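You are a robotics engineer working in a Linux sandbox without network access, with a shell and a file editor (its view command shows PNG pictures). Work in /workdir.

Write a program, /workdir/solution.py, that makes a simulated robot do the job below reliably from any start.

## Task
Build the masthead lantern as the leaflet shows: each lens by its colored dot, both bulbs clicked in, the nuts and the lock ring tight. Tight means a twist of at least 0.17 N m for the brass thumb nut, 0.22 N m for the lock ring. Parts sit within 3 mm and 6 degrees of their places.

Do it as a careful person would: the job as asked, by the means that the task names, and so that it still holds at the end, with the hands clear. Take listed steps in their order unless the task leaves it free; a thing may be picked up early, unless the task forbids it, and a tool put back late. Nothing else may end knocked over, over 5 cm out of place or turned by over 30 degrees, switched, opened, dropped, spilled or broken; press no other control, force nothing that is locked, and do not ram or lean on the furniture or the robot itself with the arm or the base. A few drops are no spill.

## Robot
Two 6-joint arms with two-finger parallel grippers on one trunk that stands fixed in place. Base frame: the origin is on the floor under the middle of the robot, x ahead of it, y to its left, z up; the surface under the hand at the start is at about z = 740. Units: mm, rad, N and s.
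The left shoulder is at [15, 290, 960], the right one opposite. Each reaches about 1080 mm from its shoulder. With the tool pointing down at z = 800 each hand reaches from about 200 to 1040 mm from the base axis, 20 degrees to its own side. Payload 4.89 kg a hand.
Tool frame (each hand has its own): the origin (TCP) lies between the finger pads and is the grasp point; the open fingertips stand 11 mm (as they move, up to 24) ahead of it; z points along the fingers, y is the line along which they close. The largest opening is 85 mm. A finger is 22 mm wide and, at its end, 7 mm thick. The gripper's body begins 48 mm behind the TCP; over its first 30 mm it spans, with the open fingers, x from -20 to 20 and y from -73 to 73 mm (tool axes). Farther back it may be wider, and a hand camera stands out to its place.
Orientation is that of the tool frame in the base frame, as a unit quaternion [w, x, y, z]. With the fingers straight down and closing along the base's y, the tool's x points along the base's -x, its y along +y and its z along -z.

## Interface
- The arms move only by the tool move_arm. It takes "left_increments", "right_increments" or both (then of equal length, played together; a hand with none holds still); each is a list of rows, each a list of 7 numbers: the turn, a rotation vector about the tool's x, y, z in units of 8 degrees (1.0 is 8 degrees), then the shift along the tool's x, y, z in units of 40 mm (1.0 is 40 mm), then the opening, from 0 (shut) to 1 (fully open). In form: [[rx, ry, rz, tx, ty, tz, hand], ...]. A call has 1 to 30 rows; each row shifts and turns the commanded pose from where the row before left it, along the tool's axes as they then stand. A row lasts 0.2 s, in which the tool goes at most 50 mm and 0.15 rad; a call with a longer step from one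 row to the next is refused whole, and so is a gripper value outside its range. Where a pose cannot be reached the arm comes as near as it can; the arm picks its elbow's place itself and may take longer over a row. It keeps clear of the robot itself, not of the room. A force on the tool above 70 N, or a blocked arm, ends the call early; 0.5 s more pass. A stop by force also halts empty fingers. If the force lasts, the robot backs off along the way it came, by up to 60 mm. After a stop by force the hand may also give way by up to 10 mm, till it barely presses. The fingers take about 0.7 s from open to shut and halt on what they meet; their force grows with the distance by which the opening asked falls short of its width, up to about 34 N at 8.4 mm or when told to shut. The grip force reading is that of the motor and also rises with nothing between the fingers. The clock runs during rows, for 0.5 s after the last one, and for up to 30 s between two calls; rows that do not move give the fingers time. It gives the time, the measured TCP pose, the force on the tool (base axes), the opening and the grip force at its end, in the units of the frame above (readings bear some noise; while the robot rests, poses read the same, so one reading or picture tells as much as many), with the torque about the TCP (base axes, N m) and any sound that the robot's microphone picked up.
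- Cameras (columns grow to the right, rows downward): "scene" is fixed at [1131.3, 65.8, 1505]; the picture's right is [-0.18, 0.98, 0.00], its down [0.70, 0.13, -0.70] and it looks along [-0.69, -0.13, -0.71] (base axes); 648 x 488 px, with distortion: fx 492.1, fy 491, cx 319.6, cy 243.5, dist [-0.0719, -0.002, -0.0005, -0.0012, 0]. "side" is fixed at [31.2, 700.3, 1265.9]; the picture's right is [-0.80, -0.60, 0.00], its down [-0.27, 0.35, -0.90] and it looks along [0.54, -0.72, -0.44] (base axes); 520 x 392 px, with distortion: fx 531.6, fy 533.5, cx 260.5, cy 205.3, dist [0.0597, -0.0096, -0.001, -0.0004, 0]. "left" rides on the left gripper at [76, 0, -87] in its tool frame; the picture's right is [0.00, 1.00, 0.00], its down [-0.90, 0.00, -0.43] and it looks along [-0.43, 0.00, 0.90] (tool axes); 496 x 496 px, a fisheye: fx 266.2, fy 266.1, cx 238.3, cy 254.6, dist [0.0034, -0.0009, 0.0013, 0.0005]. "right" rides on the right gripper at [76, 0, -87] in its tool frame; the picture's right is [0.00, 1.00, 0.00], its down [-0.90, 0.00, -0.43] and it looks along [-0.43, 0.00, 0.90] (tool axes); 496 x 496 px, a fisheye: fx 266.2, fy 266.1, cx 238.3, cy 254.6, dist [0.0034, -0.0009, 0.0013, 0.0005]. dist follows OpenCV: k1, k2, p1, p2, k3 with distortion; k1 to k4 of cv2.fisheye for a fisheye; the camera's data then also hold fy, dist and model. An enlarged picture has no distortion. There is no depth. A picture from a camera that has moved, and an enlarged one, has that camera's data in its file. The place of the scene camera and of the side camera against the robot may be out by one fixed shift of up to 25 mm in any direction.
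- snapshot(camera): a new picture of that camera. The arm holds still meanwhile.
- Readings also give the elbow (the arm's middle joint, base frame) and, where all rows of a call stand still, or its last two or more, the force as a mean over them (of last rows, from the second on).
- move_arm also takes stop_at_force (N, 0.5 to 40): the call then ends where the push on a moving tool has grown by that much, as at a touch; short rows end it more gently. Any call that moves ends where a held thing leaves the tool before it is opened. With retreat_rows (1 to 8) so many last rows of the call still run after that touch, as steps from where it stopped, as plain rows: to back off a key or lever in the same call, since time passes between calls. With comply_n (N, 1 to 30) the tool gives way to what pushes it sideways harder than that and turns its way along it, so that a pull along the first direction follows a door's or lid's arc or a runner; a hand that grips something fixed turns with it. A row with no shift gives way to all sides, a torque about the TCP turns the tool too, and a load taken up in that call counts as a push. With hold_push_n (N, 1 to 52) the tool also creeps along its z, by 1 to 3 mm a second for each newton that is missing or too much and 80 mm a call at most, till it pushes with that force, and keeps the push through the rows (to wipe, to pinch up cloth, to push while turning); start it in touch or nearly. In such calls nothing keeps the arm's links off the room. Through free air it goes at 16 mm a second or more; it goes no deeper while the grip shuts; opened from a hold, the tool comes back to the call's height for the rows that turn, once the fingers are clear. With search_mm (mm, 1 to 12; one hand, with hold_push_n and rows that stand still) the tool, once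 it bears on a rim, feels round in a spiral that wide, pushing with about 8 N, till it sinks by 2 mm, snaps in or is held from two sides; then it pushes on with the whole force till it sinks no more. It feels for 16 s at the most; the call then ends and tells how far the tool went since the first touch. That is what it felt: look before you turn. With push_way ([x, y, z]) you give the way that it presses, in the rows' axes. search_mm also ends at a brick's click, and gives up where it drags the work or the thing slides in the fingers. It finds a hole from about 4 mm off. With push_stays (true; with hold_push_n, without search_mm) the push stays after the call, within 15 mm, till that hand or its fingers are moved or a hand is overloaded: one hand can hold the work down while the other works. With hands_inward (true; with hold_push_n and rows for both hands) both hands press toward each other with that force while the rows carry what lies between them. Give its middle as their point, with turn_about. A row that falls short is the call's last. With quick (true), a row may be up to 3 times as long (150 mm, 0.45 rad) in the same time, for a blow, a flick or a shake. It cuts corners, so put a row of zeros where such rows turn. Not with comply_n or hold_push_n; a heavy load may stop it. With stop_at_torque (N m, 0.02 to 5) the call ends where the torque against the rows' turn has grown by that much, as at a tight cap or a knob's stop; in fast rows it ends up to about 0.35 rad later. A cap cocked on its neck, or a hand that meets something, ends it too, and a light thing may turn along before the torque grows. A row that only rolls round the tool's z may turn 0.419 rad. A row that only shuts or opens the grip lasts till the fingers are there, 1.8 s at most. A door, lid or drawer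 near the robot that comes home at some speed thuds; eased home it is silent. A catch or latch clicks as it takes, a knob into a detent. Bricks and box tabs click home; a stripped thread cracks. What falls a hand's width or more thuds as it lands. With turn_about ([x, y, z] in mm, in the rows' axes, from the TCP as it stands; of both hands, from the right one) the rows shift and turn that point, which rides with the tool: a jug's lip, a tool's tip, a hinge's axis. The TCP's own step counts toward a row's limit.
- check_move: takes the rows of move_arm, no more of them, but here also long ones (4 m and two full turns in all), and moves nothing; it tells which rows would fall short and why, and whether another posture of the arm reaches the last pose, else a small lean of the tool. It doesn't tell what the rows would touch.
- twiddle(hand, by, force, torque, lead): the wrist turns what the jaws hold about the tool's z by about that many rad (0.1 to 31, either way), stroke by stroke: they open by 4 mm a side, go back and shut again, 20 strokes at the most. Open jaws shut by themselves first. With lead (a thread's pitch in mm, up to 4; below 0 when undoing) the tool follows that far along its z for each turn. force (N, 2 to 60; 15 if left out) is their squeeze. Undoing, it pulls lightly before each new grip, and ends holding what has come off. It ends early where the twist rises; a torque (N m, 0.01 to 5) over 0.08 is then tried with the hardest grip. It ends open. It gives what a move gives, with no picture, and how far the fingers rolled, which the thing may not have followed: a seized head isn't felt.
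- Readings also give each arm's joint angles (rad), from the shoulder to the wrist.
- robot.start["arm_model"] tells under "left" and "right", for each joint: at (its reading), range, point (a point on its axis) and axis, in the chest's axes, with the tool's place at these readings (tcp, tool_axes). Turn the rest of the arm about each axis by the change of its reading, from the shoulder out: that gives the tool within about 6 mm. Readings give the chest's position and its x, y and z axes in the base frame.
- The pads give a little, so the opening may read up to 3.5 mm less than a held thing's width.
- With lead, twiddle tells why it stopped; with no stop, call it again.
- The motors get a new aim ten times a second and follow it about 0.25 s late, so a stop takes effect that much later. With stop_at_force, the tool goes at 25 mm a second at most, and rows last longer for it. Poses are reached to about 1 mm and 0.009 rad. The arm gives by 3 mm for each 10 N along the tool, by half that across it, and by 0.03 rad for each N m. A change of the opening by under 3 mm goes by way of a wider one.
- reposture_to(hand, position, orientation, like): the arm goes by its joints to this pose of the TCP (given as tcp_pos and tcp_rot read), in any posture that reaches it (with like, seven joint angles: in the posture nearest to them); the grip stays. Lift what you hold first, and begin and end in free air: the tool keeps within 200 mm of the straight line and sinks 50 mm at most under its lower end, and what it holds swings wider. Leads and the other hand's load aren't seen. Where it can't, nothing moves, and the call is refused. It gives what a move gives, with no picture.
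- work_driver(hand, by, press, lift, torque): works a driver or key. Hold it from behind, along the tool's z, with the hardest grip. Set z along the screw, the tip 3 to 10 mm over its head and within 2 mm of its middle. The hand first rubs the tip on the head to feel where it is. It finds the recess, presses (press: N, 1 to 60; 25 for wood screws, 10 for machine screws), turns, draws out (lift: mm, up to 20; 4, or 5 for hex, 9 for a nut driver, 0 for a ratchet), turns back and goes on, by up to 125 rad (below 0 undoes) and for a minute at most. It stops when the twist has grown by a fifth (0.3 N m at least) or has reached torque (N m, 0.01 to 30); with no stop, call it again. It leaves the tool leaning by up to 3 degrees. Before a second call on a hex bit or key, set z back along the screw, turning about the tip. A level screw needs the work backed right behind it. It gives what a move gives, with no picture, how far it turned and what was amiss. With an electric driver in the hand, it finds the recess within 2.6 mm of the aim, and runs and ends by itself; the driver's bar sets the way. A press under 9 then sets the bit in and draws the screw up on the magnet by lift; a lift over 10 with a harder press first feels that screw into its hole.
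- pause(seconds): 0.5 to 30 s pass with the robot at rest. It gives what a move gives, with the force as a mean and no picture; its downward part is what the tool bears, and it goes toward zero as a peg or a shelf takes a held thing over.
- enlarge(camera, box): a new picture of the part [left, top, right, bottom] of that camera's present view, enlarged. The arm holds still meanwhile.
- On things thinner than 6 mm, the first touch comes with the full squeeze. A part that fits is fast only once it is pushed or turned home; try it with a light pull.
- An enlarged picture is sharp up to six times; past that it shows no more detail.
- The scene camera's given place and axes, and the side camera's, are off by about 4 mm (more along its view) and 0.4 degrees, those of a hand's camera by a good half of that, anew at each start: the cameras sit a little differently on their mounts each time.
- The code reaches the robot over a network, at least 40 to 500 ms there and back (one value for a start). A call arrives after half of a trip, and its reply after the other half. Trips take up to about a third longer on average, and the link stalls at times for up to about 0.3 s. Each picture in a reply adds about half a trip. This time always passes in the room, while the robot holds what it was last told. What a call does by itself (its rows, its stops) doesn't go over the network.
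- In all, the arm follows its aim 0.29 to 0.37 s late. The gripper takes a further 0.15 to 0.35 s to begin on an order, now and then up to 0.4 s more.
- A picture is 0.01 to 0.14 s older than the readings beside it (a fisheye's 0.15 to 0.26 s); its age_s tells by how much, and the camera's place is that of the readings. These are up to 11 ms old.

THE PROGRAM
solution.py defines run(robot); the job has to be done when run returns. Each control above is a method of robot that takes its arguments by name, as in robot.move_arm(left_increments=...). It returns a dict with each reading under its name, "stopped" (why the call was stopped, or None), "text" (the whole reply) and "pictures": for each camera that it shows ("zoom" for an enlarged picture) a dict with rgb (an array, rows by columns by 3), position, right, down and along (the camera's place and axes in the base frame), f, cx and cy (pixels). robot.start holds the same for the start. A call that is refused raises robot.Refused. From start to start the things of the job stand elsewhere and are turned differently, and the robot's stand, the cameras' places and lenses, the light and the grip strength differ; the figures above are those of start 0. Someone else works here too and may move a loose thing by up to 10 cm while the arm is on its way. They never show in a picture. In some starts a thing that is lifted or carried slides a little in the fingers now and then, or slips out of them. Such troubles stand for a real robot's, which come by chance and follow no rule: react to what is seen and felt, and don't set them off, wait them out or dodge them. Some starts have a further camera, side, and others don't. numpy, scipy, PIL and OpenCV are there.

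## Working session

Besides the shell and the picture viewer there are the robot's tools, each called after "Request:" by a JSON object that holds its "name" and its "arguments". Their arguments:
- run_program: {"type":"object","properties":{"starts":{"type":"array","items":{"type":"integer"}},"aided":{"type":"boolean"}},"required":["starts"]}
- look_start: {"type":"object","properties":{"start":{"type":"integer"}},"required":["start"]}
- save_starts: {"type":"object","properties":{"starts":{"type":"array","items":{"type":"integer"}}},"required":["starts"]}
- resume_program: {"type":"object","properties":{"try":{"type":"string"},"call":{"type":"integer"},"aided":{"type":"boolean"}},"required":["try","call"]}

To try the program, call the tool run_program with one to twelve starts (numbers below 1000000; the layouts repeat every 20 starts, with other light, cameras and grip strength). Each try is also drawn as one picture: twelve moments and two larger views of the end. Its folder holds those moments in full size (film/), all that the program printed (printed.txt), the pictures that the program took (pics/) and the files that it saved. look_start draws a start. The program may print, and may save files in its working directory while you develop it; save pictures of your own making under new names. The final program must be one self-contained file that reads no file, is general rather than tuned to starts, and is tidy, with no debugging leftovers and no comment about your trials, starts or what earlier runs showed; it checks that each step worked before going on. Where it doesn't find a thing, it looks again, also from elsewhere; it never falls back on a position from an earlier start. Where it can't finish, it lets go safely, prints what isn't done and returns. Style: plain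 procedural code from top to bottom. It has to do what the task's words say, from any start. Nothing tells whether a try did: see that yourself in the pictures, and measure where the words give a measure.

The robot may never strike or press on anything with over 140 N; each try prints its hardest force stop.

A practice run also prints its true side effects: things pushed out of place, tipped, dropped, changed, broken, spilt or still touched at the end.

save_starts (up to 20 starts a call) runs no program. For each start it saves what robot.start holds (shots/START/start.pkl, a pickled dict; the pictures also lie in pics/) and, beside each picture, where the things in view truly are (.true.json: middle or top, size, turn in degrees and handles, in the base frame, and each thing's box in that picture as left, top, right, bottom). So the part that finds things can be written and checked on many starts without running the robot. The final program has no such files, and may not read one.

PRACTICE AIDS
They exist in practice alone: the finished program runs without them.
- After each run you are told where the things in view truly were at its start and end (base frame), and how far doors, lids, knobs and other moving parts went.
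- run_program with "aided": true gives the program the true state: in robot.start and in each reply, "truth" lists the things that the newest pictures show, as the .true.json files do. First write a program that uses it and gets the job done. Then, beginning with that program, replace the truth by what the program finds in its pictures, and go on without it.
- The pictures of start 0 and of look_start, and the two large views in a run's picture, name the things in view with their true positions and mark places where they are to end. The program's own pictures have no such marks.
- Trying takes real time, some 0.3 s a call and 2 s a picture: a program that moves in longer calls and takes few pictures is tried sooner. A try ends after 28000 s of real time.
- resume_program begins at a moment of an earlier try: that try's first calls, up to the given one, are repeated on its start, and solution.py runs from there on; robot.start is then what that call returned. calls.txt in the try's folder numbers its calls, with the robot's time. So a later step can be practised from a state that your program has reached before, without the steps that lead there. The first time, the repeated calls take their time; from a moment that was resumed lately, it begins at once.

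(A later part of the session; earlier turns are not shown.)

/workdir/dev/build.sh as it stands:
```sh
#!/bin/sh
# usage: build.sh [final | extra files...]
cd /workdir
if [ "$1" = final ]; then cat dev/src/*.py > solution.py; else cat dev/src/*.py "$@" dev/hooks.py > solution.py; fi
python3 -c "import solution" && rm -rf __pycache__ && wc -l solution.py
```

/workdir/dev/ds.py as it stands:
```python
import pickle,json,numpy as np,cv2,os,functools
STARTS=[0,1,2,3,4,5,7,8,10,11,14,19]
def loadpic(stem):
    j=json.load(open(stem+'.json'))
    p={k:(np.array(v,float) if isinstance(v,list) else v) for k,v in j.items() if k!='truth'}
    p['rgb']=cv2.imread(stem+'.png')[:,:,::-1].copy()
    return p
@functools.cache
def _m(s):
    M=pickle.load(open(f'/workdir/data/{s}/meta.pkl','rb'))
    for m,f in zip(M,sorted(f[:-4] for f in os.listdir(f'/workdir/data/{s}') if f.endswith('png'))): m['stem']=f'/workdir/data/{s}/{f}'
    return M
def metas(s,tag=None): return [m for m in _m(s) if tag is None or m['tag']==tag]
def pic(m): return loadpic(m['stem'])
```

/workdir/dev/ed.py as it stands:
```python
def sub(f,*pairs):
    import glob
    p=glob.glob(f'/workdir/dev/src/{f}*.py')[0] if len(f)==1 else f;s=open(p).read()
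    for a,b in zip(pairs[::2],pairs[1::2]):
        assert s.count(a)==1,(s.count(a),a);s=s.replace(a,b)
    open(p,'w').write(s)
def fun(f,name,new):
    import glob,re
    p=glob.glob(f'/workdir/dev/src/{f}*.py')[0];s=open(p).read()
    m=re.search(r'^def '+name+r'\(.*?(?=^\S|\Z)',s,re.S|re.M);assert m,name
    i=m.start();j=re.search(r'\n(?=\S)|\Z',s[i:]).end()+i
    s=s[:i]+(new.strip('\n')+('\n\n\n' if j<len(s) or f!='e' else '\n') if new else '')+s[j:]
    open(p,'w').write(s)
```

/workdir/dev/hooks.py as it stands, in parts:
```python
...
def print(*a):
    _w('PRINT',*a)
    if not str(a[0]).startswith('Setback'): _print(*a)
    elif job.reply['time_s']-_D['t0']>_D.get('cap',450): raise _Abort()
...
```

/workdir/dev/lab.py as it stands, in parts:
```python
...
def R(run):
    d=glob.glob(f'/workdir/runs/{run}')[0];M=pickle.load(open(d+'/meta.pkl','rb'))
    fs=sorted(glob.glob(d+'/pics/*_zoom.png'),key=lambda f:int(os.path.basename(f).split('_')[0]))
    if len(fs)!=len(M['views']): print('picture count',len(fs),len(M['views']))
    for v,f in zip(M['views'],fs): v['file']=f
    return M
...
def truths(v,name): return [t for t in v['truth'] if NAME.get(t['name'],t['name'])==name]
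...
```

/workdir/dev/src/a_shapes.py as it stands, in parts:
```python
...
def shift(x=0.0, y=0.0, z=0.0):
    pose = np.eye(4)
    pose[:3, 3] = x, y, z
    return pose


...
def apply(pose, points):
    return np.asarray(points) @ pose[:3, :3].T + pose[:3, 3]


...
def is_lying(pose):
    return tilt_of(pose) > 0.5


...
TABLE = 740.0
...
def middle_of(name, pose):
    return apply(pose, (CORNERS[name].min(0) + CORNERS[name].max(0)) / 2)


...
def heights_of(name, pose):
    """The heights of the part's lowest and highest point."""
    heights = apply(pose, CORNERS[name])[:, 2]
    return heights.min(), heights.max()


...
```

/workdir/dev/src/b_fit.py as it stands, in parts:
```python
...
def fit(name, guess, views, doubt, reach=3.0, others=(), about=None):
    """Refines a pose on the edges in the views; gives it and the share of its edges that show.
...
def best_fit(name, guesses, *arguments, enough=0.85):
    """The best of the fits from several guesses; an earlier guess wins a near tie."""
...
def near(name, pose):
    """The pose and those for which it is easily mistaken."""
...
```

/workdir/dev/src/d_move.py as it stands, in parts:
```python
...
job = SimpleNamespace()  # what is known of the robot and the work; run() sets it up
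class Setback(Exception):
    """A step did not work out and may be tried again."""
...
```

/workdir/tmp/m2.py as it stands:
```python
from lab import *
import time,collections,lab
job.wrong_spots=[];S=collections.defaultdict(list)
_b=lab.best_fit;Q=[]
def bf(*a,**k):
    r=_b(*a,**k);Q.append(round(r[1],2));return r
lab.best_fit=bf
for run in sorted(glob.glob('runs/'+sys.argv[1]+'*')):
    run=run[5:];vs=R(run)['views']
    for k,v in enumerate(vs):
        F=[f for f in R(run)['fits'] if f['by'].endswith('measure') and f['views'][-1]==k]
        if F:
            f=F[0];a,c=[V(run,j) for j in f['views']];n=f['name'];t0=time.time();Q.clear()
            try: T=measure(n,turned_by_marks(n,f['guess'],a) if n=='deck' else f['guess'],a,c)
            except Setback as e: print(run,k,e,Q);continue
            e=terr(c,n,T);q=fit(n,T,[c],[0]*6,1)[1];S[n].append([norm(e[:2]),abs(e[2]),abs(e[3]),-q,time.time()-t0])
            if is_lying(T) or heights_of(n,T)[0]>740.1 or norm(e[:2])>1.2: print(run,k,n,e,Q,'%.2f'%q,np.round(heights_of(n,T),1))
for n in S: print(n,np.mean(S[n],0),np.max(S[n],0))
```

```bash
cd /workdir && ./py - <<'P'
from ed import *
fun('e','measure','''
def measure(name, pose, above, close):
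    """The part's exact pose, on the table or on another thing, from the view from above and a close one."""
    spot, guesses, lean = middle_of(name, pose), near(name, pose), 0.2 * is_lying(pose)
    pose, shown = best_fit(name, guesses, [above, close], [0, 0, 0.1, 3, 3, 0], 3)
    ray = above["eye"][:3, 3] - spot
    guesses = [shift(*ray * rise / ray[2]) @ guess for guess in guesses for rise in (6, 14)]
    raised, _ = best_fit(name, guesses, [above, close], [lean, lean, 0.1, 3, 3, 4], 4, enough=0.8)
    raised, better = fit(name, raised, [above, close], [lean, lean, 0.1, 3, 3, 4], 2)
    if better > shown + 0.07:
        pose = shift(z=max(0, TABLE - heights_of(name, raised)[0])) @ raised
    pose, shown = fit(name, pose, [close], [0, 0, 0.03, 1, 1, 0], 1.5)
    if shown < 0.48:
        job.wrong_spots.append(spot[:2])
        raise Setback(f"the {name} is not where it was seen")
    return pose
''')
P
./py tmp/m2.py 016 | grep -v start24; dev/build.sh
```

```text
016_start22 46 screen [ 0.  -0.9 -0.4  0.5  0. ] [0.79, 0.92] 0.96 [747.6 795.6]
016_start22 69 the white lens is not where it was seen [0.42, 0.42]
016_start23 124 seal [-1.2 -0.8  0.  -0.   0. ] [0.81, 0.9] 0.90 [740. 748.]
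016_start26 60 green lens [-0.8 -0.9 -0.2  0.   0. ] [0.85, 0.87] 0.84 [740.  787.6]
016_start31 27 the wide bulb is not where it was seen [0.38, 0.41]
016_start31 34 wide bulb [-0.7  0.2  0.4 -0.   0. ] [0.78, 0.79] 0.82 [740.  758.9]
016_start39 47 screen [-0.2 -0.2  0.4 -0.   0. ] [0.77, 0.78] 0.73 [740.  753.1]
016_start39 50 screen [-0.5 -0.2  0.4 -0.   0. ] [0.7, 0.72] 0.71 [740.  753.1]
016_start39 53 screen [-0.2  0.5  0.4 -0.   0. ] [0.75, 0.75] 0.68 [740.  753.1]
016_start39 58 screen [ 0.5  0.2  0.4 -0.   0. ] [0.71, 0.76] 0.74 [740.  753.1]
016_start39 134 the dome is not where it was seen [0.39, 0.4]
wide bulb [ 0.68  1.    0.   -0.91  0.09] [ 0.99  1.1   0.   -0.82  0.3 ]
screen [ 0.62  0.11  0.24 -0.87  0.25] [ 1.12  0.4   0.7  -0.68  0.63]
red lens [ 0.56  0.2   0.58 -0.87  0.15] [ 0.67  0.2   1.5  -0.82  0.21]
green lens [ 0.88  0.2   0.41 -0.89  0.16] [ 1.2   0.2   0.8  -0.84  0.2 ]
white lens [ 0.58  0.2   0.73 -0.96  0.19] [ 0.85  0.2   0.9  -0.92  0.41]
deck [ 0.69  0.9   0.25 -0.86  0.91] [ 1.1   0.9   0.4  -0.83  1.22]
nut [ 0.43  0.    0.   -0.78  0.16] [ 0.73  0.    0.   -0.74  0.18]
slim bulb [ 0.53  1.28  0.   -0.9   0.06] [ 0.94  1.3   0.   -0.87  0.07]
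seal [ 0.83  0.    0.   -0.89  0.17] [ 1.44  0.    0.   -0.87  0.24]
dome [ 0.56  0.9   0.   -0.68  0.74] [ 0.67  0.9   0.   -0.63  0.78]
lock ring [ 0.43  0.7   0.   -0.87  0.97] [ 0.71  0.7   0.   -0.81  1.07]
1306 solution.py
```

Request:
{"name": "run_program", "arguments": {"starts": [40,44,46,48,49,52,53,55,56,57,58,59], "aided": true}}

```text
start 40: the program ran to its end; ended at 1600 s after 629 calls; force stops 0; side effects: none; picture: runs/020_start40/film.png
truly, at the start (base frame, mm): lantern base middle [544.0, 50.0, 779.0], turned -157.0 degrees; light screen middle [541.0, -196.0, 778.0], turned 93.0 degrees; light screen middle [453.0, -112.0, 764.0], turned 86.0 degrees; light screen middle [633.0, -398.0, 764.0], turned -27.0 degrees; red lens middle [519.0, 232.0, 764.0], turned -40.0 degrees; green lens middle [475.0, 331.0, 764.0], turned -30.0 degrees; white lens middle [400.0, 220.0, 764.0], turned -145.0 degrees; lantern deck middle [667.0, 307.0, 763.0], turned -122.0 degrees; seal ring middle [679.0, -121.0, 744.0], turned -118.0 degrees; lens dome middle [626.0, -223.0, 760.0], turned -101.0 degrees; wide bulb middle [481.0, -278.0, 758.0], turned -8.0 degrees; slim bulb middle [385.0, -392.0, 759.0], turned 91.0 degrees; brass thumb nut middle [367.0, -98.0, 748.0], turned 107.0 degrees; brass thumb nut middle [404.0, -150.0, 748.0], turned -15.0 degrees; brass thumb nut middle [422.0, -305.0, 748.0], turned 76.0 degrees; lock ring middle [635.0, -316.0, 752.0], turned -149.0 degrees
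truly, at the end (base frame, mm): lantern base middle [543.0, 51.0, 779.0], turned -161.0 degrees; light screen middle [511.0, 23.0, 778.0], turned -139.0 degrees; light screen middle [586.0, 48.0, 778.0], turned -4.0 degrees; light screen middle [530.0, 91.0, 778.0], turned 109.0 degrees; red lens middle [499.0, 63.0, 778.0], turned 166.0 degrees; green lens middle [570.0, 88.0, 778.0], turned 53.0 degrees; white lens middle [557.0, 13.0, 778.0], turned -69.0 degrees; lantern deck middle [544.0, 52.0, 825.0], turned -161.0 degrees; seal ring middle [544.0, 52.0, 836.0], turned -122.0 degrees; lens dome middle [544.0, 52.0, 860.0], turned -90.0 degrees; wide bulb middle [543.0, 51.0, 779.0], turned 77.0 degrees; slim bulb middle [544.0, 52.0, 851.0], turned 87.0 degrees; brass thumb nut middle [498.0, 12.0, 816.0], turned 75.0 degrees; brass thumb nut middle [603.0, 47.0, 816.0], turned 0.0 degrees; brass thumb nut middle [524.0, 108.0, 816.0], turned 102.0 degrees; lock ring middle [544.0, 52.0, 836.0], turned -164.0 degrees
The lantern is built.

start 44: the program ran to its end; ended at 1636 s after 641 calls; force stops 0; side effects: none; picture: runs/020_start44/film.png
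truly, at the start (base frame, mm): lantern base middle [391.0, 91.0, 779.0], turned 175.0 degrees; light screen middle [440.0, -67.0, 764.0], turned 180.0 degrees; light screen middle [345.0, -194.0, 764.0], turned -60.0 degrees; light screen middle [425.0, -168.0, 751.0], turned -154.0 degrees; red lens middle [443.0, 228.0, 764.0], turned -26.0 degrees; green lens middle [390.0, 439.0, 764.0], turned -80.0 degrees; white lens middle [345.0, 293.0, 764.0], turned 95.0 degrees; lantern deck middle [600.0, 334.0, 763.0], turned 0.0 degrees; seal ring middle [581.0, -24.0, 744.0], turned 8.0 degrees; lens dome middle [612.0, -380.0, 760.0], turned 73.0 degrees; wide bulb middle [629.0, -166.0, 758.0], turned 111.0 degrees; slim bulb middle [479.0, -349.0, 759.0], turned 91.0 degrees; brass thumb nut middle [305.0, -52.0, 748.0], turned 123.0 degrees; brass thumb nut middle [377.0, -168.0, 748.0], turned -1.0 degrees; brass thumb nut middle [328.0, -121.0, 748.0], turned -165.0 degrees; lock ring middle [646.0, -245.0, 752.0], turned -9.0 degrees
truly, at the end (base frame, mm): lantern base middle [394.0, 92.0, 779.0], turned 180.0 degrees; light screen middle [394.0, 135.0, 778.0], turned 91.0 degrees; light screen middle [355.0, 76.0, 778.0], turned -157.0 degrees; light screen middle [433.0, 76.0, 778.0], turned -22.0 degrees; red lens middle [356.0, 118.0, 778.0], turned 145.0 degrees; green lens middle [432.0, 117.0, 778.0], turned 33.0 degrees; white lens middle [395.0, 51.0, 778.0], turned -89.0 degrees; lantern deck middle [394.0, 92.0, 825.0], turned -180.0 degrees; seal ring middle [393.0, 92.0, 836.0], turned -7.0 degrees; lens dome middle [393.0, 93.0, 860.0], turned 72.0 degrees; wide bulb middle [394.0, 92.0, 779.0], turned 154.0 degrees; slim bulb middle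 [394.0, 92.0, 851.0], turned 92.0 degrees; brass thumb nut middle [449.0, 69.0, 816.0], turned 96.0 degrees; brass thumb nut middle [338.0, 69.0, 816.0], turned 15.0 degrees; brass thumb nut middle [394.0, 152.0, 816.0], turned 165.0 degrees; lock ring middle [394.0, 92.0, 836.0], turned -22.0 degrees
The lantern is built.

start 46: the program ran to its end; ended at 1830 s after 712 calls; force stops 0; side effects: none; picture: runs/020_start46/film.png
truly, at the start (base frame, mm): lantern base middle [465.0, 163.0, 779.0], turned 49.0 degrees; light screen middle [524.0, -231.0, 764.0], turned -138.0 degrees; light screen middle [628.0, 148.0, 764.0], turned 139.0 degrees; light screen middle [334.0, -75.0, 764.0], turned 2.0 degrees; red lens middle [436.0, 358.0, 764.0], turned -119.0 degrees; green lens middle [292.0, 527.0, 764.0], turned -51.0 degrees; white lens middle [318.0, 263.0, 764.0], turned 6.0 degrees; lantern deck middle [494.0, 516.0, 763.0], turned 169.0 degrees; seal ring middle [541.0, -16.0, 744.0], turned -171.0 degrees; lens dome middle [624.0, -85.0, 760.0], turned 60.0 degrees; wide bulb middle [343.0, 17.0, 758.0], turned 41.0 degrees; slim bulb middle [358.0, -171.0, 759.0], turned -97.0 degrees; brass thumb nut middle [296.0, 9.0, 748.0], turned 65.0 degrees; brass thumb nut middle [282.0, 55.0, 748.0], turned -98.0 degrees; brass thumb nut middle [275.0, -58.0, 748.0], turned 35.0 degrees; lock ring middle [607.0, -228.0, 752.0], turned -157.0 degrees
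truly, at the end (base frame, mm): lantern base middle [464.0, 162.0, 779.0], turned 49.0 degrees; light screen middle [496.0, 134.0, 778.0], turned -41.0 degrees; light screen middle [478.0, 203.0, 778.0], turned 71.0 degrees; light screen middle [426.0, 144.0, 778.0], turned -153.0 degrees; red lens middle [508.0, 175.0, 778.0], turned 16.0 degrees; green lens middle [459.0, 117.0, 778.0], turned -96.0 degrees; white lens middle [433.0, 190.0, 778.0], turned 138.0 degrees; lantern deck middle [464.0, 163.0, 825.0], turned 49.0 degrees; seal ring middle [464.0, 163.0, 836.0], turned -170.0 degrees; lens dome middle [463.0, 163.0, 860.0], turned 48.0 degrees; wide bulb middle [464.0, 162.0, 779.0], turned 44.0 degrees; slim bulb middle [464.0, 163.0, 851.0], turned -97.0 degrees; brass thumb nut middle [410.0, 136.0, 816.0], turned -41.0 degrees; brass thumb nut middle [483.0, 219.0, 816.0], turned -124.0 degrees; brass thumb nut middle [509.0, 123.0, 816.0], turned 54.0 degrees; lock ring middle [464.0, 163.0, 836.0], turned -167.0 degrees
The lantern is built.

start 48: the program ran to its end; ended at 1042 s after 589 calls; force stops 0; side effects: none; picture: runs/020_start48/film.png
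truly, at the start (base frame, mm): lantern base middle [401.0, 145.0, 779.0], turned -73.0 degrees; light screen middle [528.0, 19.0, 778.0], turned -135.0 degrees; light screen middle [529.0, -131.0, 778.0], turned 101.0 degrees; light screen middle [501.0, -273.0, 764.0], turned 37.0 degrees; red lens middle [416.0, 321.0, 764.0], turned 150.0 degrees; green lens middle [371.0, 417.0, 764.0], turned -68.0 degrees; white lens middle [314.0, 305.0, 764.0], turned 102.0 degrees; lantern deck middle [559.0, 485.0, 763.0], turned 68.0 degrees; seal ring middle [571.0, 82.0, 744.0], turned 89.0 degrees; lens dome middle [655.0, -107.0, 760.0], turned -104.0 degrees; wide bulb middle [617.0, -6.0, 758.0], turned 60.0 degrees; slim bulb middle [374.0, -164.0, 759.0], turned -47.0 degrees; brass thumb nut middle [389.0, 12.0, 748.0], turned 98.0 degrees; brass thumb nut middle [338.0, 18.0, 748.0], turned -89.0 degrees; brass thumb nut middle [335.0, -85.0, 748.0], turned 99.0 degrees; lock ring middle [602.0, -198.0, 752.0], turned -101.0 degrees
truly, at the end (base frame, mm): lantern base middle [401.0, 145.0, 779.0], turned -73.0 degrees; light screen middle [428.0, 112.0, 778.0], turned -51.0 degrees; light screen middle [406.0, 187.0, 778.0], turned 84.0 degrees; light screen middle [360.0, 133.0, 778.0], turned -163.0 degrees; red lens middle [387.0, 102.0, 778.0], turned -108.0 degrees; green lens middle [366.0, 173.0, 778.0], turned 140.0 degrees; white lens middle [314.0, 305.0, 764.0], turned 102.0 degrees; lantern deck middle [559.0, 485.0, 763.0], turned 68.0 degrees; seal ring middle [571.0, 82.0, 744.0], turned 89.0 degrees; lens dome middle [655.0, -107.0, 760.0], turned -104.0 degrees; wide bulb middle [401.0, 145.0, 779.0], turned 59.0 degrees; slim bulb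 middle [374.0, -164.0, 759.0], turned -47.0 degrees; brass thumb nut middle [389.0, 12.0, 748.0], turned 98.0 degrees; brass thumb nut middle [338.0, 18.0, 748.0], turned -89.0 degrees; brass thumb nut middle [335.0, -85.0, 748.0], turned 99.0 degrees; lock ring middle [602.0, -198.0, 752.0], turned -101.0 degrees
ABORTED at step 6

start 49: the program ran to its end; ended at 1518 s after 608 calls; force stops 0; side effects: none; picture: runs/020_start49/film.png
truly, at the start (base frame, mm): lantern base middle [500.0, 187.0, 779.0], turned 14.0 degrees; light screen middle [661.0, -57.0, 764.0], turned 109.0 degrees; light screen middle [602.0, -217.0, 764.0], turned 177.0 degrees; light screen middle [536.0, -266.0, 764.0], turned 81.0 degrees; red lens middle [342.0, 312.0, 764.0], turned -81.0 degrees; green lens middle [337.0, 446.0, 764.0], turned -173.0 degrees; white lens middle [334.0, 203.0, 764.0], turned 161.0 degrees; lantern deck middle [474.0, 471.0, 763.0], turned 157.0 degrees; seal ring middle [582.0, 22.0, 744.0], turned -67.0 degrees; lens dome middle [673.0, 81.0, 760.0], turned -33.0 degrees; wide bulb middle [418.0, -34.0, 758.0], turned 86.0 degrees; slim bulb middle [392.0, -214.0, 759.0], turned -36.0 degrees; brass thumb nut middle [471.0, 70.0, 748.0], turned -88.0 degrees; brass thumb nut middle [341.0, 83.0, 748.0], turned -48.0 degrees; brass thumb nut middle [368.0, -1.0, 748.0], turned -46.0 degrees; lock ring middle [616.0, -148.0, 752.0], turned -29.0 degrees
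truly, at the end (base frame, mm): lantern base middle [499.0, 188.0, 779.0], turned 14.0 degrees; light screen middle [457.0, 195.0, 778.0], turned 171.0 degrees; light screen middle [533.0, 213.0, 778.0], turned 36.0 degrees; light screen middle [509.0, 147.0, 778.0], turned -77.0 degrees; red lens middle [541.0, 172.0, 778.0], turned -20.0 degrees; green lens middle [468.0, 155.0, 778.0], turned -132.0 degrees; white lens middle [489.0, 228.0, 778.0], turned 103.0 degrees; lantern deck middle [499.0, 188.0, 825.0], turned 13.0 degrees; seal ring middle [499.0, 187.0, 836.0], turned -67.0 degrees; lens dome middle [499.0, 187.0, 860.0], turned -33.0 degrees; wide bulb middle [499.0, 188.0, 779.0], turned 85.0 degrees; slim bulb middle [499.0, 188.0, 851.0], turned -36.0 degrees; brass thumb nut middle [547.0, 223.0, 816.0], turned 135.0 degrees; brass thumb nut middle [439.0, 197.0, 816.0], turned -75.0 degrees; brass thumb nut middle [513.0, 130.0, 816.0], turned -47.0 degrees; lock ring middle [499.0, 188.0, 836.0], turned -9.0 degrees
The lantern is built.

start 52: the program ran to its end; ended at 809 s after 383 calls; force stops 0; side effects: lantern screen is still touched; picture: runs/020_start52/film.png
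truly, at the start (base frame, mm): lantern base middle [628.0, 158.0, 779.0], turned 10.0 degrees; light screen middle [368.0, 105.0, 764.0], turned -138.0 degrees; light screen middle [416.0, 43.0, 764.0], turned -7.0 degrees; light screen middle [713.0, -120.0, 764.0], turned -35.0 degrees; red lens middle [474.0, 240.0, 764.0], turned 77.0 degrees; green lens middle [424.0, 490.0, 764.0], turned 179.0 degrees; white lens middle [488.0, 109.0, 764.0], turned 167.0 degrees; lantern deck middle [560.0, 433.0, 763.0], turned 156.0 degrees; seal ring middle [617.0, 18.0, 744.0], turned -99.0 degrees; lens dome middle [646.0, -60.0, 760.0], turned 168.0 degrees; wide bulb middle [656.0, -145.0, 758.0], turned 163.0 degrees; slim bulb middle [443.0, -146.0, 759.0], turned 0.0 degrees; brass thumb nut middle [414.0, 165.0, 748.0], turned 121.0 degrees; brass thumb nut middle [461.0, -28.0, 748.0], turned 153.0 degrees; brass thumb nut middle [393.0, -11.0, 748.0], turned -14.0 degrees; lock ring middle [637.0, -239.0, 752.0], turned -79.0 degrees
truly, at the end (base frame, mm): lantern base middle [634.0, 157.0, 779.0], turned 5.0 degrees; light screen middle [665.0, 182.0, 857.0], turned 34.0 degrees; light screen middle [637.0, 115.0, 778.0], turned -86.0 degrees; light screen middle [713.0, -120.0, 764.0], turned -35.0 degrees; red lens middle [474.0, 240.0, 764.0], turned 77.0 degrees; green lens middle [424.0, 490.0, 764.0], turned 179.0 degrees; white lens middle [488.0, 109.0, 764.0], turned 167.0 degrees; lantern deck middle [560.0, 433.0, 763.0], turned 156.0 degrees; seal ring middle [617.0, 18.0, 744.0], turned -99.0 degrees; lens dome middle [646.0, -60.0, 760.0], turned 168.0 degrees; wide bulb middle [634.0, 157.0, 779.0], turned 173.0 degrees; slim bulb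 middle [443.0, -146.0, 759.0], turned 0.0 degrees; brass thumb nut middle [414.0, 165.0, 748.0], turned 121.0 degrees; brass thumb nut middle [461.0, -28.0, 748.0], turned 153.0 degrees; brass thumb nut middle [393.0, -11.0, 748.0], turned -14.0 degrees; lock ring middle [637.0, -239.0, 752.0], turned -79.0 degrees
ABORTED at step 2

start 53: the program ran to its end; ended at 1685 s after 687 calls; force stops 0; side effects: none; picture: runs/020_start53/film.png
truly, at the start (base frame, mm): lantern base middle [559.0, 65.0, 779.0], turned -116.0 degrees; light screen middle [608.0, -321.0, 764.0], turned 64.0 degrees; light screen middle [420.0, -155.0, 764.0], turned 98.0 degrees; light screen middle [668.0, -238.0, 764.0], turned 6.0 degrees; red lens middle [510.0, 237.0, 764.0], turned 87.0 degrees; green lens middle [430.0, 361.0, 764.0], turned 142.0 degrees; white lens middle [313.0, 229.0, 764.0], turned 29.0 degrees; lantern deck middle [580.0, 342.0, 763.0], turned -92.0 degrees; seal ring middle [612.0, -107.0, 744.0], turned -140.0 degrees; lens dome middle [399.0, 144.0, 760.0], turned 174.0 degrees; wide bulb middle [314.0, -253.0, 758.0], turned 56.0 degrees; slim bulb middle [482.0, -339.0, 759.0], turned 132.0 degrees; brass thumb nut middle [341.0, -49.0, 748.0], turned 3.0 degrees; brass thumb nut middle [351.0, -108.0, 748.0], turned -153.0 degrees; brass thumb nut middle [360.0, -285.0, 748.0], turned -86.0 degrees; lock ring middle [579.0, -214.0, 752.0], turned -74.0 degrees
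truly, at the end (base frame, mm): lantern base middle [557.0, 65.0, 779.0], turned -120.0 degrees; light screen middle [551.0, 23.0, 778.0], turned -97.0 degrees; light screen middle [590.0, 91.0, 778.0], turned 38.0 degrees; light screen middle [521.0, 86.0, 778.0], turned 150.0 degrees; red lens middle [516.0, 45.0, 778.0], turned -154.0 degrees; green lens middle [553.0, 110.0, 778.0], turned 95.0 degrees; white lens middle [593.0, 45.0, 778.0], turned -29.0 degrees; lantern deck middle [557.0, 65.0, 825.0], turned -119.0 degrees; seal ring middle [557.0, 65.0, 836.0], turned 172.0 degrees; lens dome middle [557.0, 65.0, 860.0], turned 169.0 degrees; wide bulb middle [557.0, 65.0, 779.0], turned 53.0 degrees; slim bulb middle [557.0, 65.0, 851.0], turned -171.0 degrees; brass thumb nut middle [604.0, 102.0, 816.0], turned -26.0 degrees; brass thumb nut middle [549.0, 6.0, 816.0], turned -154.0 degrees; brass thumb nut middle [504.0, 95.0, 816.0], turned -56.0 degrees; lock ring middle [557.0, 65.0, 836.0], turned -94.0 degrees
The lantern is built.

start 55: the program ran to its end; ended at 1532 s after 632 calls; force stops 0; side effects: none; picture: runs/020_start55/film.png
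truly, at the start (base frame, mm): lantern base middle [547.0, 220.0, 779.0], turned -23.0 degrees; light screen middle [354.0, -83.0, 764.0], turned 25.0 degrees; light screen middle [489.0, -11.0, 778.0], turned -144.0 degrees; light screen middle [429.0, -158.0, 764.0], turned -77.0 degrees; red lens middle [544.0, 347.0, 764.0], turned -87.0 degrees; green lens middle [387.0, 442.0, 764.0], turned 25.0 degrees; white lens middle [387.0, 319.0, 764.0], turned -163.0 degrees; lantern deck middle [538.0, 491.0, 763.0], turned -4.0 degrees; seal ring middle [604.0, 50.0, 744.0], turned -80.0 degrees; lens dome middle [591.0, -87.0, 760.0], turned 98.0 degrees; wide bulb middle [626.0, -6.0, 758.0], turned -66.0 degrees; slim bulb middle [430.0, -234.0, 759.0], turned 22.0 degrees; brass thumb nut middle [398.0, 173.0, 748.0], turned 28.0 degrees; brass thumb nut middle [319.0, 115.0, 748.0], turned -97.0 degrees; brass thumb nut middle [359.0, -59.0, 748.0], turned 102.0 degrees; lock ring middle [614.0, -198.0, 752.0], turned 105.0 degrees
truly, at the end (base frame, mm): lantern base middle [546.0, 220.0, 779.0], turned -22.0 degrees; light screen middle [588.0, 220.0, 778.0], turned 1.0 degrees; light screen middle [517.0, 250.0, 778.0], turned 136.0 degrees; light screen middle [530.0, 181.0, 778.0], turned -112.0 degrees; red lens middle [572.0, 182.0, 778.0], turned -56.0 degrees; green lens middle [502.0, 211.0, 778.0], turned -167.0 degrees; white lens middle [562.0, 259.0, 778.0], turned 68.0 degrees; lantern deck middle [546.0, 220.0, 825.0], turned -22.0 degrees; seal ring middle [546.0, 220.0, 836.0], turned -62.0 degrees; lens dome middle [546.0, 220.0, 860.0], turned 101.0 degrees; wide bulb middle [546.0, 220.0, 779.0], turned -35.0 degrees; slim bulb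 middle [546.0, 220.0, 851.0], turned 39.0 degrees; brass thumb nut middle [606.0, 221.0, 816.0], turned 2.0 degrees; brass thumb nut middle [524.0, 165.0, 816.0], turned -133.0 degrees; brass thumb nut middle [503.0, 262.0, 816.0], turned 79.0 degrees; lock ring middle [546.0, 220.0, 836.0], turned 91.0 degrees
The lantern is built.

start 56: the program ran to its end; ended at 1637 s after 627 calls; force stops 0; side effects: none; picture: runs/020_start56/film.png
truly, at the start (base frame, mm): lantern base middle [588.0, 185.0, 779.0], turned 92.0 degrees; light screen middle [721.0, 166.0, 764.0], turned 40.0 degrees; light screen middle [452.0, -86.0, 764.0], turned -156.0 degrees; light screen middle [426.0, -138.0, 764.0], turned -21.0 degrees; red lens middle [681.0, 351.0, 764.0], turned -19.0 degrees; green lens middle [417.0, 467.0, 764.0], turned 48.0 degrees; white lens middle [456.0, 386.0, 764.0], turned -90.0 degrees; lantern deck middle [475.0, 642.0, 763.0], turned -130.0 degrees; seal ring middle [630.0, 23.0, 744.0], turned -178.0 degrees; lens dome middle [726.0, 38.0, 760.0], turned 92.0 degrees; wide bulb middle [453.0, -44.0, 758.0], turned 93.0 degrees; slim bulb middle [511.0, -216.0, 759.0], turned -103.0 degrees; brass thumb nut middle [408.0, 82.0, 748.0], turned 148.0 degrees; brass thumb nut middle [399.0, 0.0, 748.0], turned 164.0 degrees; brass thumb nut middle [453.0, 5.0, 748.0], turned -164.0 degrees; lock ring middle [663.0, -180.0, 752.0], turned 28.0 degrees
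truly, at the end (base frame, mm): lantern base middle [587.0, 185.0, 779.0], turned 88.0 degrees; light screen middle [628.0, 184.0, 778.0], turned -2.0 degrees; light screen middle [570.0, 146.0, 778.0], turned -114.0 degrees; light screen middle [573.0, 224.0, 778.0], turned 111.0 degrees; red lens middle [613.0, 222.0, 778.0], turned 55.0 degrees; green lens middle [612.0, 147.0, 778.0], turned -58.0 degrees; white lens middle [546.0, 186.0, 778.0], turned 178.0 degrees; lantern deck middle [588.0, 185.0, 825.0], turned 88.0 degrees; seal ring middle [587.0, 185.0, 836.0], turned 179.0 degrees; lens dome middle [587.0, 185.0, 860.0], turned 89.0 degrees; wide bulb middle [587.0, 185.0, 779.0], turned 134.0 degrees; slim bulb middle [588.0, 185.0, 851.0], turned -105.0 degrees; brass thumb nut middle [566.0, 241.0, 816.0], turned 120.0 degrees; brass thumb nut middle [647.0, 183.0, 816.0], turned 135.0 degrees; brass thumb nut middle [562.0, 130.0, 816.0], turned 167.0 degrees; lock ring middle [588.0, 185.0, 836.0], turned 15.0 degrees
The lantern is built.

start 57: the program ran to its end; ended at 1606 s after 625 calls; force stops 0; side effects: none; picture: runs/020_start57/film.png
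truly, at the start (base frame, mm): lantern base middle [612.0, 103.0, 779.0], turned 89.0 degrees; light screen middle [435.0, -174.0, 764.0], turned 170.0 degrees; light screen middle [755.0, -236.0, 764.0], turned -34.0 degrees; light screen middle [510.0, -266.0, 764.0], turned -61.0 degrees; red lens middle [677.0, 264.0, 764.0], turned 81.0 degrees; green lens middle [478.0, 508.0, 764.0], turned 58.0 degrees; white lens middle [454.0, 301.0, 764.0], turned 58.0 degrees; lantern deck middle [671.0, 441.0, 763.0], turned -19.0 degrees; seal ring middle [665.0, -21.0, 744.0], turned -19.0 degrees; lens dome middle [742.0, -129.0, 760.0], turned -121.0 degrees; wide bulb middle [504.0, -35.0, 758.0], turned -83.0 degrees; slim bulb middle [609.0, -306.0, 759.0], turned 171.0 degrees; brass thumb nut middle [480.0, 69.0, 748.0], turned -128.0 degrees; brass thumb nut middle [464.0, -108.0, 748.0], turned 10.0 degrees; brass thumb nut middle [406.0, -89.0, 748.0], turned -65.0 degrees; lock ring middle [679.0, -225.0, 752.0], turned -92.0 degrees
truly, at the end (base frame, mm): lantern base middle [611.0, 103.0, 779.0], turned 87.0 degrees; light screen middle [594.0, 66.0, 778.0], turned -116.0 degrees; light screen middle [598.0, 143.0, 778.0], turned 110.0 degrees; light screen middle [653.0, 100.0, 778.0], turned -3.0 degrees; red lens middle [638.0, 139.0, 778.0], turned 54.0 degrees; green lens middle [633.0, 65.0, 778.0], turned -60.0 degrees; white lens middle [570.0, 105.0, 778.0], turned 176.0 degrees; lantern deck middle [611.0, 104.0, 825.0], turned 87.0 degrees; seal ring middle [611.0, 104.0, 836.0], turned -97.0 degrees; lens dome middle [611.0, 104.0, 860.0], turned -122.0 degrees; wide bulb middle [611.0, 103.0, 779.0], turned -85.0 degrees; slim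 bulb middle [611.0, 104.0, 851.0], turned 168.0 degrees; brass thumb nut middle [585.0, 49.0, 816.0], turned -135.0 degrees; brass thumb nut middle [671.0, 100.0, 816.0], turned 22.0 degrees; brass thumb nut middle [591.0, 160.0, 816.0], turned -97.0 degrees; lock ring middle [611.0, 104.0, 836.0], turned -111.0 degrees
The lantern is built.

start 58: the program ran to its end; ended at 1750 s after 624 calls; force stops 0; side effects: none; picture: runs/020_start58/film.png
truly, at the start (base frame, mm): lantern base middle [598.0, 148.0, 779.0], turned -65.0 degrees; light screen middle [337.0, -187.0, 764.0], turned -63.0 degrees; light screen middle [319.0, 140.0, 764.0], turned -128.0 degrees; light screen middle [620.0, -236.0, 764.0], turned -69.0 degrees; red lens middle [551.0, 328.0, 764.0], turned 115.0 degrees; green lens middle [321.0, 223.0, 764.0], turned 17.0 degrees; white lens middle [417.0, 238.0, 764.0], turned 114.0 degrees; lantern deck middle [473.0, 484.0, 763.0], turned 138.0 degrees; seal ring middle [690.0, -2.0, 744.0], turned 118.0 degrees; lens dome middle [589.0, -84.0, 760.0], turned 37.0 degrees; wide bulb middle [392.0, -191.0, 758.0], turned -3.0 degrees; slim bulb middle [381.0, -279.0, 759.0], turned -41.0 degrees; brass thumb nut middle [468.0, 87.0, 748.0], turned -97.0 degrees; brass thumb nut middle [410.0, -66.0, 748.0], turned -102.0 degrees; brass thumb nut middle [334.0, -147.0, 748.0], turned -54.0 degrees; lock ring middle [688.0, -132.0, 752.0], turned -105.0 degrees
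truly, at the end (base frame, mm): lantern base middle [598.0, 149.0, 779.0], turned -62.0 degrees; light screen middle [631.0, 122.0, 778.0], turned -39.0 degrees; light screen middle [562.0, 130.0, 778.0], turned -152.0 degrees; light screen middle [595.0, 191.0, 778.0], turned 96.0 degrees; red lens middle [594.0, 104.0, 778.0], turned -96.0 degrees; green lens middle [558.0, 171.0, 778.0], turned 151.0 degrees; white lens middle [635.0, 168.0, 778.0], turned 27.0 degrees; lantern deck middle [598.0, 149.0, 825.0], turned -63.0 degrees; seal ring middle [599.0, 150.0, 836.0], turned 123.0 degrees; lens dome middle [599.0, 149.0, 860.0], turned 43.0 degrees; wide bulb middle [598.0, 149.0, 779.0], turned -17.0 degrees; slim bulb middle [598.0, 149.0, 851.0], turned -37.0 degrees; brass thumb nut middle [545.0, 121.0, 816.0], turned -157.0 degrees; brass thumb nut middle [644.0, 111.0, 816.0], turned -131.0 degrees; brass thumb nut middle [592.0, 209.0, 816.0], turned -76.0 degrees; lock ring middle [598.0, 149.0, 836.0], turned -115.0 degrees
The lantern is built.

start 59: the program ran to its end; ended at 1598 s after 667 calls; force stops 0; side effects: none; picture: runs/020_start59/film.png
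truly, at the start (base frame, mm): lantern base middle [467.0, 223.0, 779.0], turned 122.0 degrees; light screen middle [494.0, -174.0, 764.0], turned 75.0 degrees; light screen middle [478.0, 123.0, 744.0], turned -174.0 degrees; light screen middle [264.0, -6.0, 764.0], turned -79.0 degrees; red lens middle [384.0, 402.0, 764.0], turned 102.0 degrees; green lens middle [372.0, 526.0, 764.0], turned -162.0 degrees; white lens middle [318.0, 285.0, 764.0], turned 15.0 degrees; lantern deck middle [499.0, 602.0, 763.0], turned 106.0 degrees; seal ring middle [579.0, 79.0, 744.0], turned 2.0 degrees; lens dome middle [547.0, -28.0, 760.0], turned -156.0 degrees; wide bulb middle [556.0, -119.0, 758.0], turned -20.0 degrees; slim bulb middle [289.0, -106.0, 759.0], turned 33.0 degrees; brass thumb nut middle [308.0, 108.0, 748.0], turned 65.0 degrees; brass thumb nut middle [345.0, 59.0, 748.0], turned 58.0 degrees; brass thumb nut middle [327.0, -22.0, 748.0], turned -1.0 degrees; lock ring middle [661.0, -85.0, 752.0], turned 23.0 degrees
truly, at the end (base frame, mm): lantern base middle [466.0, 224.0, 779.0], turned 121.0 degrees; light screen middle [502.0, 245.0, 778.0], turned 32.0 degrees; light screen middle [473.0, 182.0, 778.0], turned -81.0 degrees; light screen middle [431.0, 249.0, 778.0], turned 144.0 degrees; red lens middle [468.0, 269.0, 778.0], turned 86.0 degrees; green lens middle [507.0, 205.0, 778.0], turned -25.0 degrees; white lens middle [430.0, 203.0, 778.0], turned -149.0 degrees; lantern deck middle [465.0, 224.0, 825.0], turned 121.0 degrees; seal ring middle [465.0, 225.0, 836.0], turned 3.0 degrees; lens dome middle [464.0, 224.0, 860.0], turned -145.0 degrees; wide bulb middle [466.0, 224.0, 779.0], turned -20.0 degrees; slim bulb middle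 [465.0, 224.0, 851.0], turned 33.0 degrees; brass thumb nut middle [517.0, 255.0, 816.0], turned 36.0 degrees; brass thumb nut middle [475.0, 165.0, 816.0], turned 26.0 degrees; brass thumb nut middle [417.0, 259.0, 816.0], turned -23.0 degrees; lock ring middle [465.0, 224.0, 836.0], turned 27.0 degrees
The lantern is built.
```

```bash
cd /workdir; ./sm 020; grep -h DEPTH runs/020*/log.txt | awk '{n=$2; if(NF>5)n=$2$3; d[n]=d[n]" "$(NF-2)} END{for(k in d)print k,d[k]}'; for d in runs/020*; do grep -m1 "DEPTH" $d/log.txt | awk '{printf $NF" "}'; done
```

```text
== 020_start40 END t 1600.0 cpu 41
  15: The lantern is built.
== 020_start44 END t 1635.5 cpu 44
  15: The lantern is built.
== 020_start46 END t 1829.6 cpu 49
  8: the nut is not where it was seen.
  9: the nut slipped out of the fingers.
  10: the fingers did not close on the nut.
  15: The lantern is built.
== 020_start48 END t 1041.9 cpu 30
      9   6: the right hand did not get to its place.
  6: ABORTED at step 6
== 020_start49 END t 1517.7 cpu 45
  15: The lantern is built.
== 020_start52 END t 809.4 cpu 19
      3   2: the screen does not go down on its seat.
  2: the screen slipped out of the fingers.
  2: the screen does not go down on its seat.
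  2: ABORTED at step 2
== 020_start53 END t 1684.9 cpu 51
  2: the screen slipped out of the fingers.
  15: The lantern is built.
== 020_start55 END t 1531.8 cpu 47
  3: the screen moved as the fingers closed.
  15: The lantern is built.
== 020_start56 END t 1636.7 cpu 45
  0: the base was not found.
  15: The lantern is built.
== 020_start57 END t 1605.7 cpu 41
  15: The lantern is built.
== 020_start58 END t 1749.4 cpu 42
  15: The lantern is built.
== 020_start59 END t 1598.4 cpu 46
  7: the deck is not where it was seen.
  15: The lantern is built.
redlens  -1.9 -0.4 -1.2 -1.9 -0.3 -2.8 0.2 -1.4 -0.2 0.6 0.7
screen  0.4 -1.9 -0.6 1.2 -0.2 0.4 -0.3 -0.1 -0.2 0.1 0.7 1.5 0.3 0.5 -0.1 -1.3 0.5 0.1 0.0 -0.1 0.9 0.5 1.4 0.6 -0.1 0.3 -0.6 0.3 0.1 0.8 0.2 0.6 -0.1 0.8
widebulb  -0.6 -0.0 -0.3 0.0 -0.8 -0.4 -0.5 -0.4 -0.3 -0.4 -0.4 -0.7
nut  0.5 -0.5 -0.1 -0.2 -0.2 0.0 -0.2 -0.0 0.1 0.3 -0.1 0.1 0.3 -0.2 0.2 0.9 0.7 0.7 0.0 0.6 0.7 -0.2 -0.2 0.2 0.1 0.6 0.4 0.1 0.4 0.2
whitelens  -2.0 1.7 -0.8 -2.1 -0.9 -1.0 -1.8 -2.0 -2.5 -3.0
slimbulb  -0.8 -1.1 -0.8 -1.1 -1.5 -0.9 -1.1 -1.1 -1.1 -1.3
lockring  -0.6 -0.4 0.0 -0.1 -0.3 0.1 -0.3 -0.2 0.3 -0.2
deck  0.1 0.2 -0.4 -0.5 -0.5 -0.5 -0.2 -0.4 0.3 -0.2
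dome  -1.2 -0.8 -0.7 -0.8 -0.7 -0.6 -0.8 -0.8 -1.2 -0.2
seal  -0.1 -0.0 -0.1 -0.0 0.0 0.0 0.2 -0.4 -0.1 0.2
greenlens  -3.1 0.6 -0.8 -2.8 -1.3 -0.4 0.5 -0.3 -0.2 2.0 -0.1
30.7 35.8 23.6 25.0 31.7 28.0 26.7 41.5 21.7 26.7 38.1 41.7 
```

```bash
cd /workdir && ./lg 020_start48 6 'servo/move|FIT|travel' | head -12 | cut -c1-200; ./lg 020_start52 2 'servo/move|measure' | head -50 | cut -c1-150
```

```text
STEP 6 white lens t 573.4 cpu 18
 SIGHT white lens 8 0.71 [313. 301.] err [-1.1 -4.3 -0.2] | 0.19 [752. 18.] err [438. -286.9 -8.5] tilt 90.0/0 | 0.18 [842. 16.] err [527.7 -288.7 -8.5] tilt 90.0/0 | 0.1
286 VIEW 66 fetch/find/look_down
 SIGHT white lens 1 0.77 [313. 305.] err [-0.5 -0.1 -0.2]
289 VIEW 67 fetch/pick_up
290 t589 fetch/pick_up r [330.4 314.1 925.2] y8.9 w 16.8 ['right hand : row 1 (row 1: the arm would meet the other arm; short by 8.0 mm and 0.0 rad)']
291 t590 close_on/approach r [330.4 314. 925.3] y8.9 w 16.8 ['right hand : row 1 (row 1: the arm would meet the other arm; short by 5.0 mm and 0.0 rad)']
316 t626 pick_up/close_on/set_opening r [330.4 314. 925.2] y8.9 w 16.8 
317 t629 pick_up/close_on r [331.8 314. 964.8] y8.9 w 16.8 
PRINT Setback: the right hand did not get to its place.
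320 VIEW 68 fetch/find/look_down
 SIGHT white lens 1 0.73 [313. 305.] err [-0.6 -0.2 -0.2]
STEP 2 screen t 237.4 cpu 13
143 t242 look_down/travel l [443.6 106. 924.8] y-0.3 w 14.2 
145 VIEW 38 fetch/find/look_down
 SIGHT screen 1 0.61 [368. 105.] err [0.3 -0. -0.]
146 t246 pick_up/travel l [371.1 107.7 848.8] y41.8 w 14.2 
148 VIEW 39 fetch/pick_up
149 t249 fetch/pick_up l [370.2 107.2 847.6] y41.8 w 14.2 
150 t252 close_on/approach l [370.1 106. 793.1] y41.8 w 14.2 
152 t255 pick_up/close_on/set_opening l [370.3 107.4 790.] y41.8 w 2.8 
154 VIEW 40 fetch/pick_up/check_hold
 FIT pick_up/check_hold screen q0.88 [354.4 93.1 740.1] y41.8 d [-0. -0.2 0.] err [-0. 0.2 0.] tilt 0.3/0
155 t258 fetch/pick_up l [370.7 107. 804.9] y41.8 w 2.8 
156 t264 line_up/travel l [661.6 180.7 881.7] y-147.2 w 3.7 
158 VIEW 41 insert/insert/line_up
 FIT line_up/track_lantern base q0.81 [627.9 158.4 740.] y-80.0 d [-0.4 -0.1 -0.] err [-0.2 0.8 -0.3]
160 VIEW 42 insert/line_up/check_hold
 FIT line_up/check_hold screen q0.31 [679.3 192.1 834.] y-147.1 d [-0. -0. 2.2] err [2.1 -2.8 17.8] tilt 0.4/11
 FIT line_up/check_hold screen q0.28 [678.8 191.8 827.1] y-147.1 d [-0.5 -0.3 -1.2] err [1.9 -2.9 11.2] tilt 0.4/11
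 FIT line_up/check_hold screen q0.31 [678.3 191.5 821.2] y-147.1 d [-1. -0.7 -3.6] err [1.7 -3. 5.6] tilt 1.3/11
161 t268 insert/insert l [661.2 180.1 879.8] y-147.5 w 3.7 
162 t270 insert/approach l [661. 179.8 873.4] y-147.4 w 3.9 
165 t279 insert/insert/press l [660.9 180.2 859.9] y-147.4 F [-1.5, 4.1, 3.7] w 3.9 
166 t286 insert/insert/press l [661. 180.3 855.8] y-147.4 F [-2.1, 4.7, 3.3] w 4.5 
167 t292 insert/insert/press l [660. 179.4 849.2] y-147.4 F [-4.8, 2.0, 4.0] w 4.2 
168 t299 insert/insert/press l [660.8 179. 831.7] y-147.4 F [-2.2, 2.1, -0.3] w 2.9 
 MOVED lantern base [630.0, 157.0, 779.0] 8.0 -> [633.0, 158.0, 779.0] 6.0 0
 MOVED wide bulb [630.0, 157.0, 779.0] 176.0 -> [633.0, 158.0, 779.0] 173.0 0
169 t304 insert/insert/press l [660.7 178.3 827.7] y-147.4 F [-2.9, 2.7, 4.6] w 2.9 
170 t309 insert/insert/press l [660.7 178.2 827.7] y-147.4 F [-3.0, 2.4, 4.0] w 2.9 
171 t312 insert/insert l [661.1 178.5 876.9] y-147.5 w 2.7 
172 t314 line_up/travel l [661.2 179.6 879.7] y-147.5 w 2.7 
174 VIEW 43 insert/insert/line_up
 FIT line_up/track_lantern base q0.26 [629.9 158.6 740.] y-82.0 d [2. 0.2 0.] err [-3.2 2. -0.3]
 FIT line_up/track_lantern base q0.66 [633.2 157.3 740.] y-79.3 d [2.4 -1.1 0.] err [0.1 0.7 -0.3]
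176 VIEW 44 insert/line_up/check_hold
 FIT line_up/check_hold screen q0.45 [678.9 191.3 831.9] y-147.5 d [0.3 0.3 0.1] err [-0.4 -0.6 18.7] tilt 0.6/1
 FIT line_up/check_hold screen q0.44 [680.1 192.1 829.2] y-147.5 d [1.6 1. 0.9] err [0.1 -0.2 15.3] tilt 2.6/1
 FIT line_up/check_hold screen q0.52 [681.8 193.2 824.1] y-147.5 d [3.3 2.2 -0.7] err [1. 0.4 9.4] tilt 5.2/1
177 t318 insert/insert l [667.5 180. 889.6] y-147.0 w 2.7 
178 t319 insert/approach l [667.8 179.4 886.] y-146.9 F [-0.2, 0.4, 1.3] w 2.7 STOP FORCE
179 t320 insert/insert l [667.8 179.1 889.] y-146.9 w 2.7 
180 t322 line_up/travel l [667.2 180.1 888.9] y-146.9 w 2.7 
182 VIEW 45 insert/insert/line_up
 FIT line_up/track_lantern base q0.63 [633.3 157.2 740.] y-79.2 d [0.1 -0.1 -0.] err [0.2 0.6 -0.3]
 FIT line_up/track_lantern base q0.63 [633.3 157.2 740.] y-79.2 d [-2.9 -0.1 -0.] err [0.2 0.6 -0.3]
 FIT line_up/track_lantern base q0.63 [633.3 157.2 740.] y-79.2 d [-1.4 -2.7 -0.] err [0.2 0.6 -0.3]
 FIT line_up/track_lantern base q0.63 [633.3 157.2 740.] y-79.2 d [1.6 -2.7 -0.] err [0.2 0.6 -0.3]
 FIT line_up/track_lantern base q0.63 [633.3 157.2 740.] y-78.3 d [3.1 -0.1 0.] err [0.2 0.6 -0.3]
 FIT line_up/track_lantern base q0.63 [633.3 157.2 740.] y-79.3 d [1.6 2.5 -0.] err [0.2 0.6 -0.3]
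 FIT line_up/track_lantern base q0.63 [633.3 157.2 740.] y-79.3 d [-1.4 2.5 -0.] err [0.2 0.6 -0.3]
```

```bash
cd /workdir
./lg 020_start48 6 'servo/move|FIT' | head -7 | cut -c1-200; grep -h "would\|at its end" runs/020*/log.txt | grep -v calibrate | sed -E 's/ +/ /g; s/ F \[.*w [0-9.]+//; s/^[0-9]+ t[0-9]+//; s/; short.*//; s/\[.(left|right) hand.*row [0-9]+://' | grep -v "33[01]\.\|other arm" | head; ./lg 020_start52 2 'FIT|VIEW' | sed -n '10,12p' ; ./py - <<'P'
from lab import *
# true slip at line_up for all carried parts
for run in sorted(glob.glob('runs/020*')+glob.glob('runs/016*')):
    run=run[5:];o=[];ref=None
    for v in R(run)['views']:
        if 'check_hold' in v['by']:
            h=v['holds'][v['hand']];n=h[0];t=min(truths(v,n),key=lambda t:norm(t['centre']-v['tool'][:3,3]))
            p=apply(inv(v['tool']),t['centre'])
            if 'line_up' not in v['by']: ref=p
            elif ref is not None:
                if norm(p-ref)>1.7: o.append(f"{v['done']}{n[:5]}:{(p-ref).round().astype(int)}t{t['tilt']}")
                ref=None
    print(run,' '.join(o))
P
./sv 020_start52 0.8 40f 42f 44f 46f
```

```text
STEP 6 white lens t 573.4 cpu 18
 SIGHT white lens 8 0.71 [313. 301.] err [-1.1 -4.3 -0.2] | 0.19 [752. 18.] err [438. -286.9 -8.5] tilt 90.0/0 | 0.18 [842. 16.] err [527.7 -288.7 -8.5] tilt 90.0/0 | 0.1
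284 t582 look_down/travel r [389.7 299.3 924.] y0.1 w 16.8 
286 VIEW 66 fetch/find/look_down
 SIGHT white lens 1 0.77 [313. 305.] err [-0.5 -0.1 -0.2]
287 t586 pick_up/travel r [330.2 314. 926.2] y8.9 w 16.8 ['right hand : row 4 (row 4: the arm would meet the other arm; short by 19.0 mm and 0.052 rad)']
289 VIEW 67 fetch/pick_up
 look_down/travel/move l [ 463.4 -386.8 923.7] y0.3: joint 3 at its end (1 is at the shoulder)
 look_down/travel/move r [441.2 396. 924.7] y-0.2: joint 3 at its end (1 is at the shoulder)
 look_down/travel/move r [439.3 396.3 932.5] y-0.1: joint 3 at its end (1 is at the shoulder)
 pick_up/travel/move r [336.7 438. 924.2] y89.0: joint 3 at its end (1 is at the shoulder)
 look_down/travel/move r [464. 383.9 928.5] y-6.8: joint 3 at its end (1 is at the shoulder)
156 t264 line_up/travel l [661.6 180.7 881.7] y-147.2 w 3.7 
161 t268 insert/insert l [661.2 180.1 879.8] y-147.5 w 3.7 
162 t270 insert/approach l [661. 179.8 873.4] y-147.4 w 3.9 
016_start22 
016_start23 5green:[0 0 2]t0 11slim :[1 0 3]t0 14lock :[0 0 6]t0
016_start24 
016_start26 
016_start31 
016_start39 
020_start40 
020_start44 1scree:[-1  1 15]t1
020_start46 6white:[0 0 5]t0
020_start48 
020_start49 
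020_start52 1scree:[0 0 2]t2 2scree:[-1 -3 16]t11
020_start53 0wide :[-1  0  5]t0
020_start55 
020_start56 
020_start57 
020_start58 6white:[1 0 2]t0
020_start59 
```

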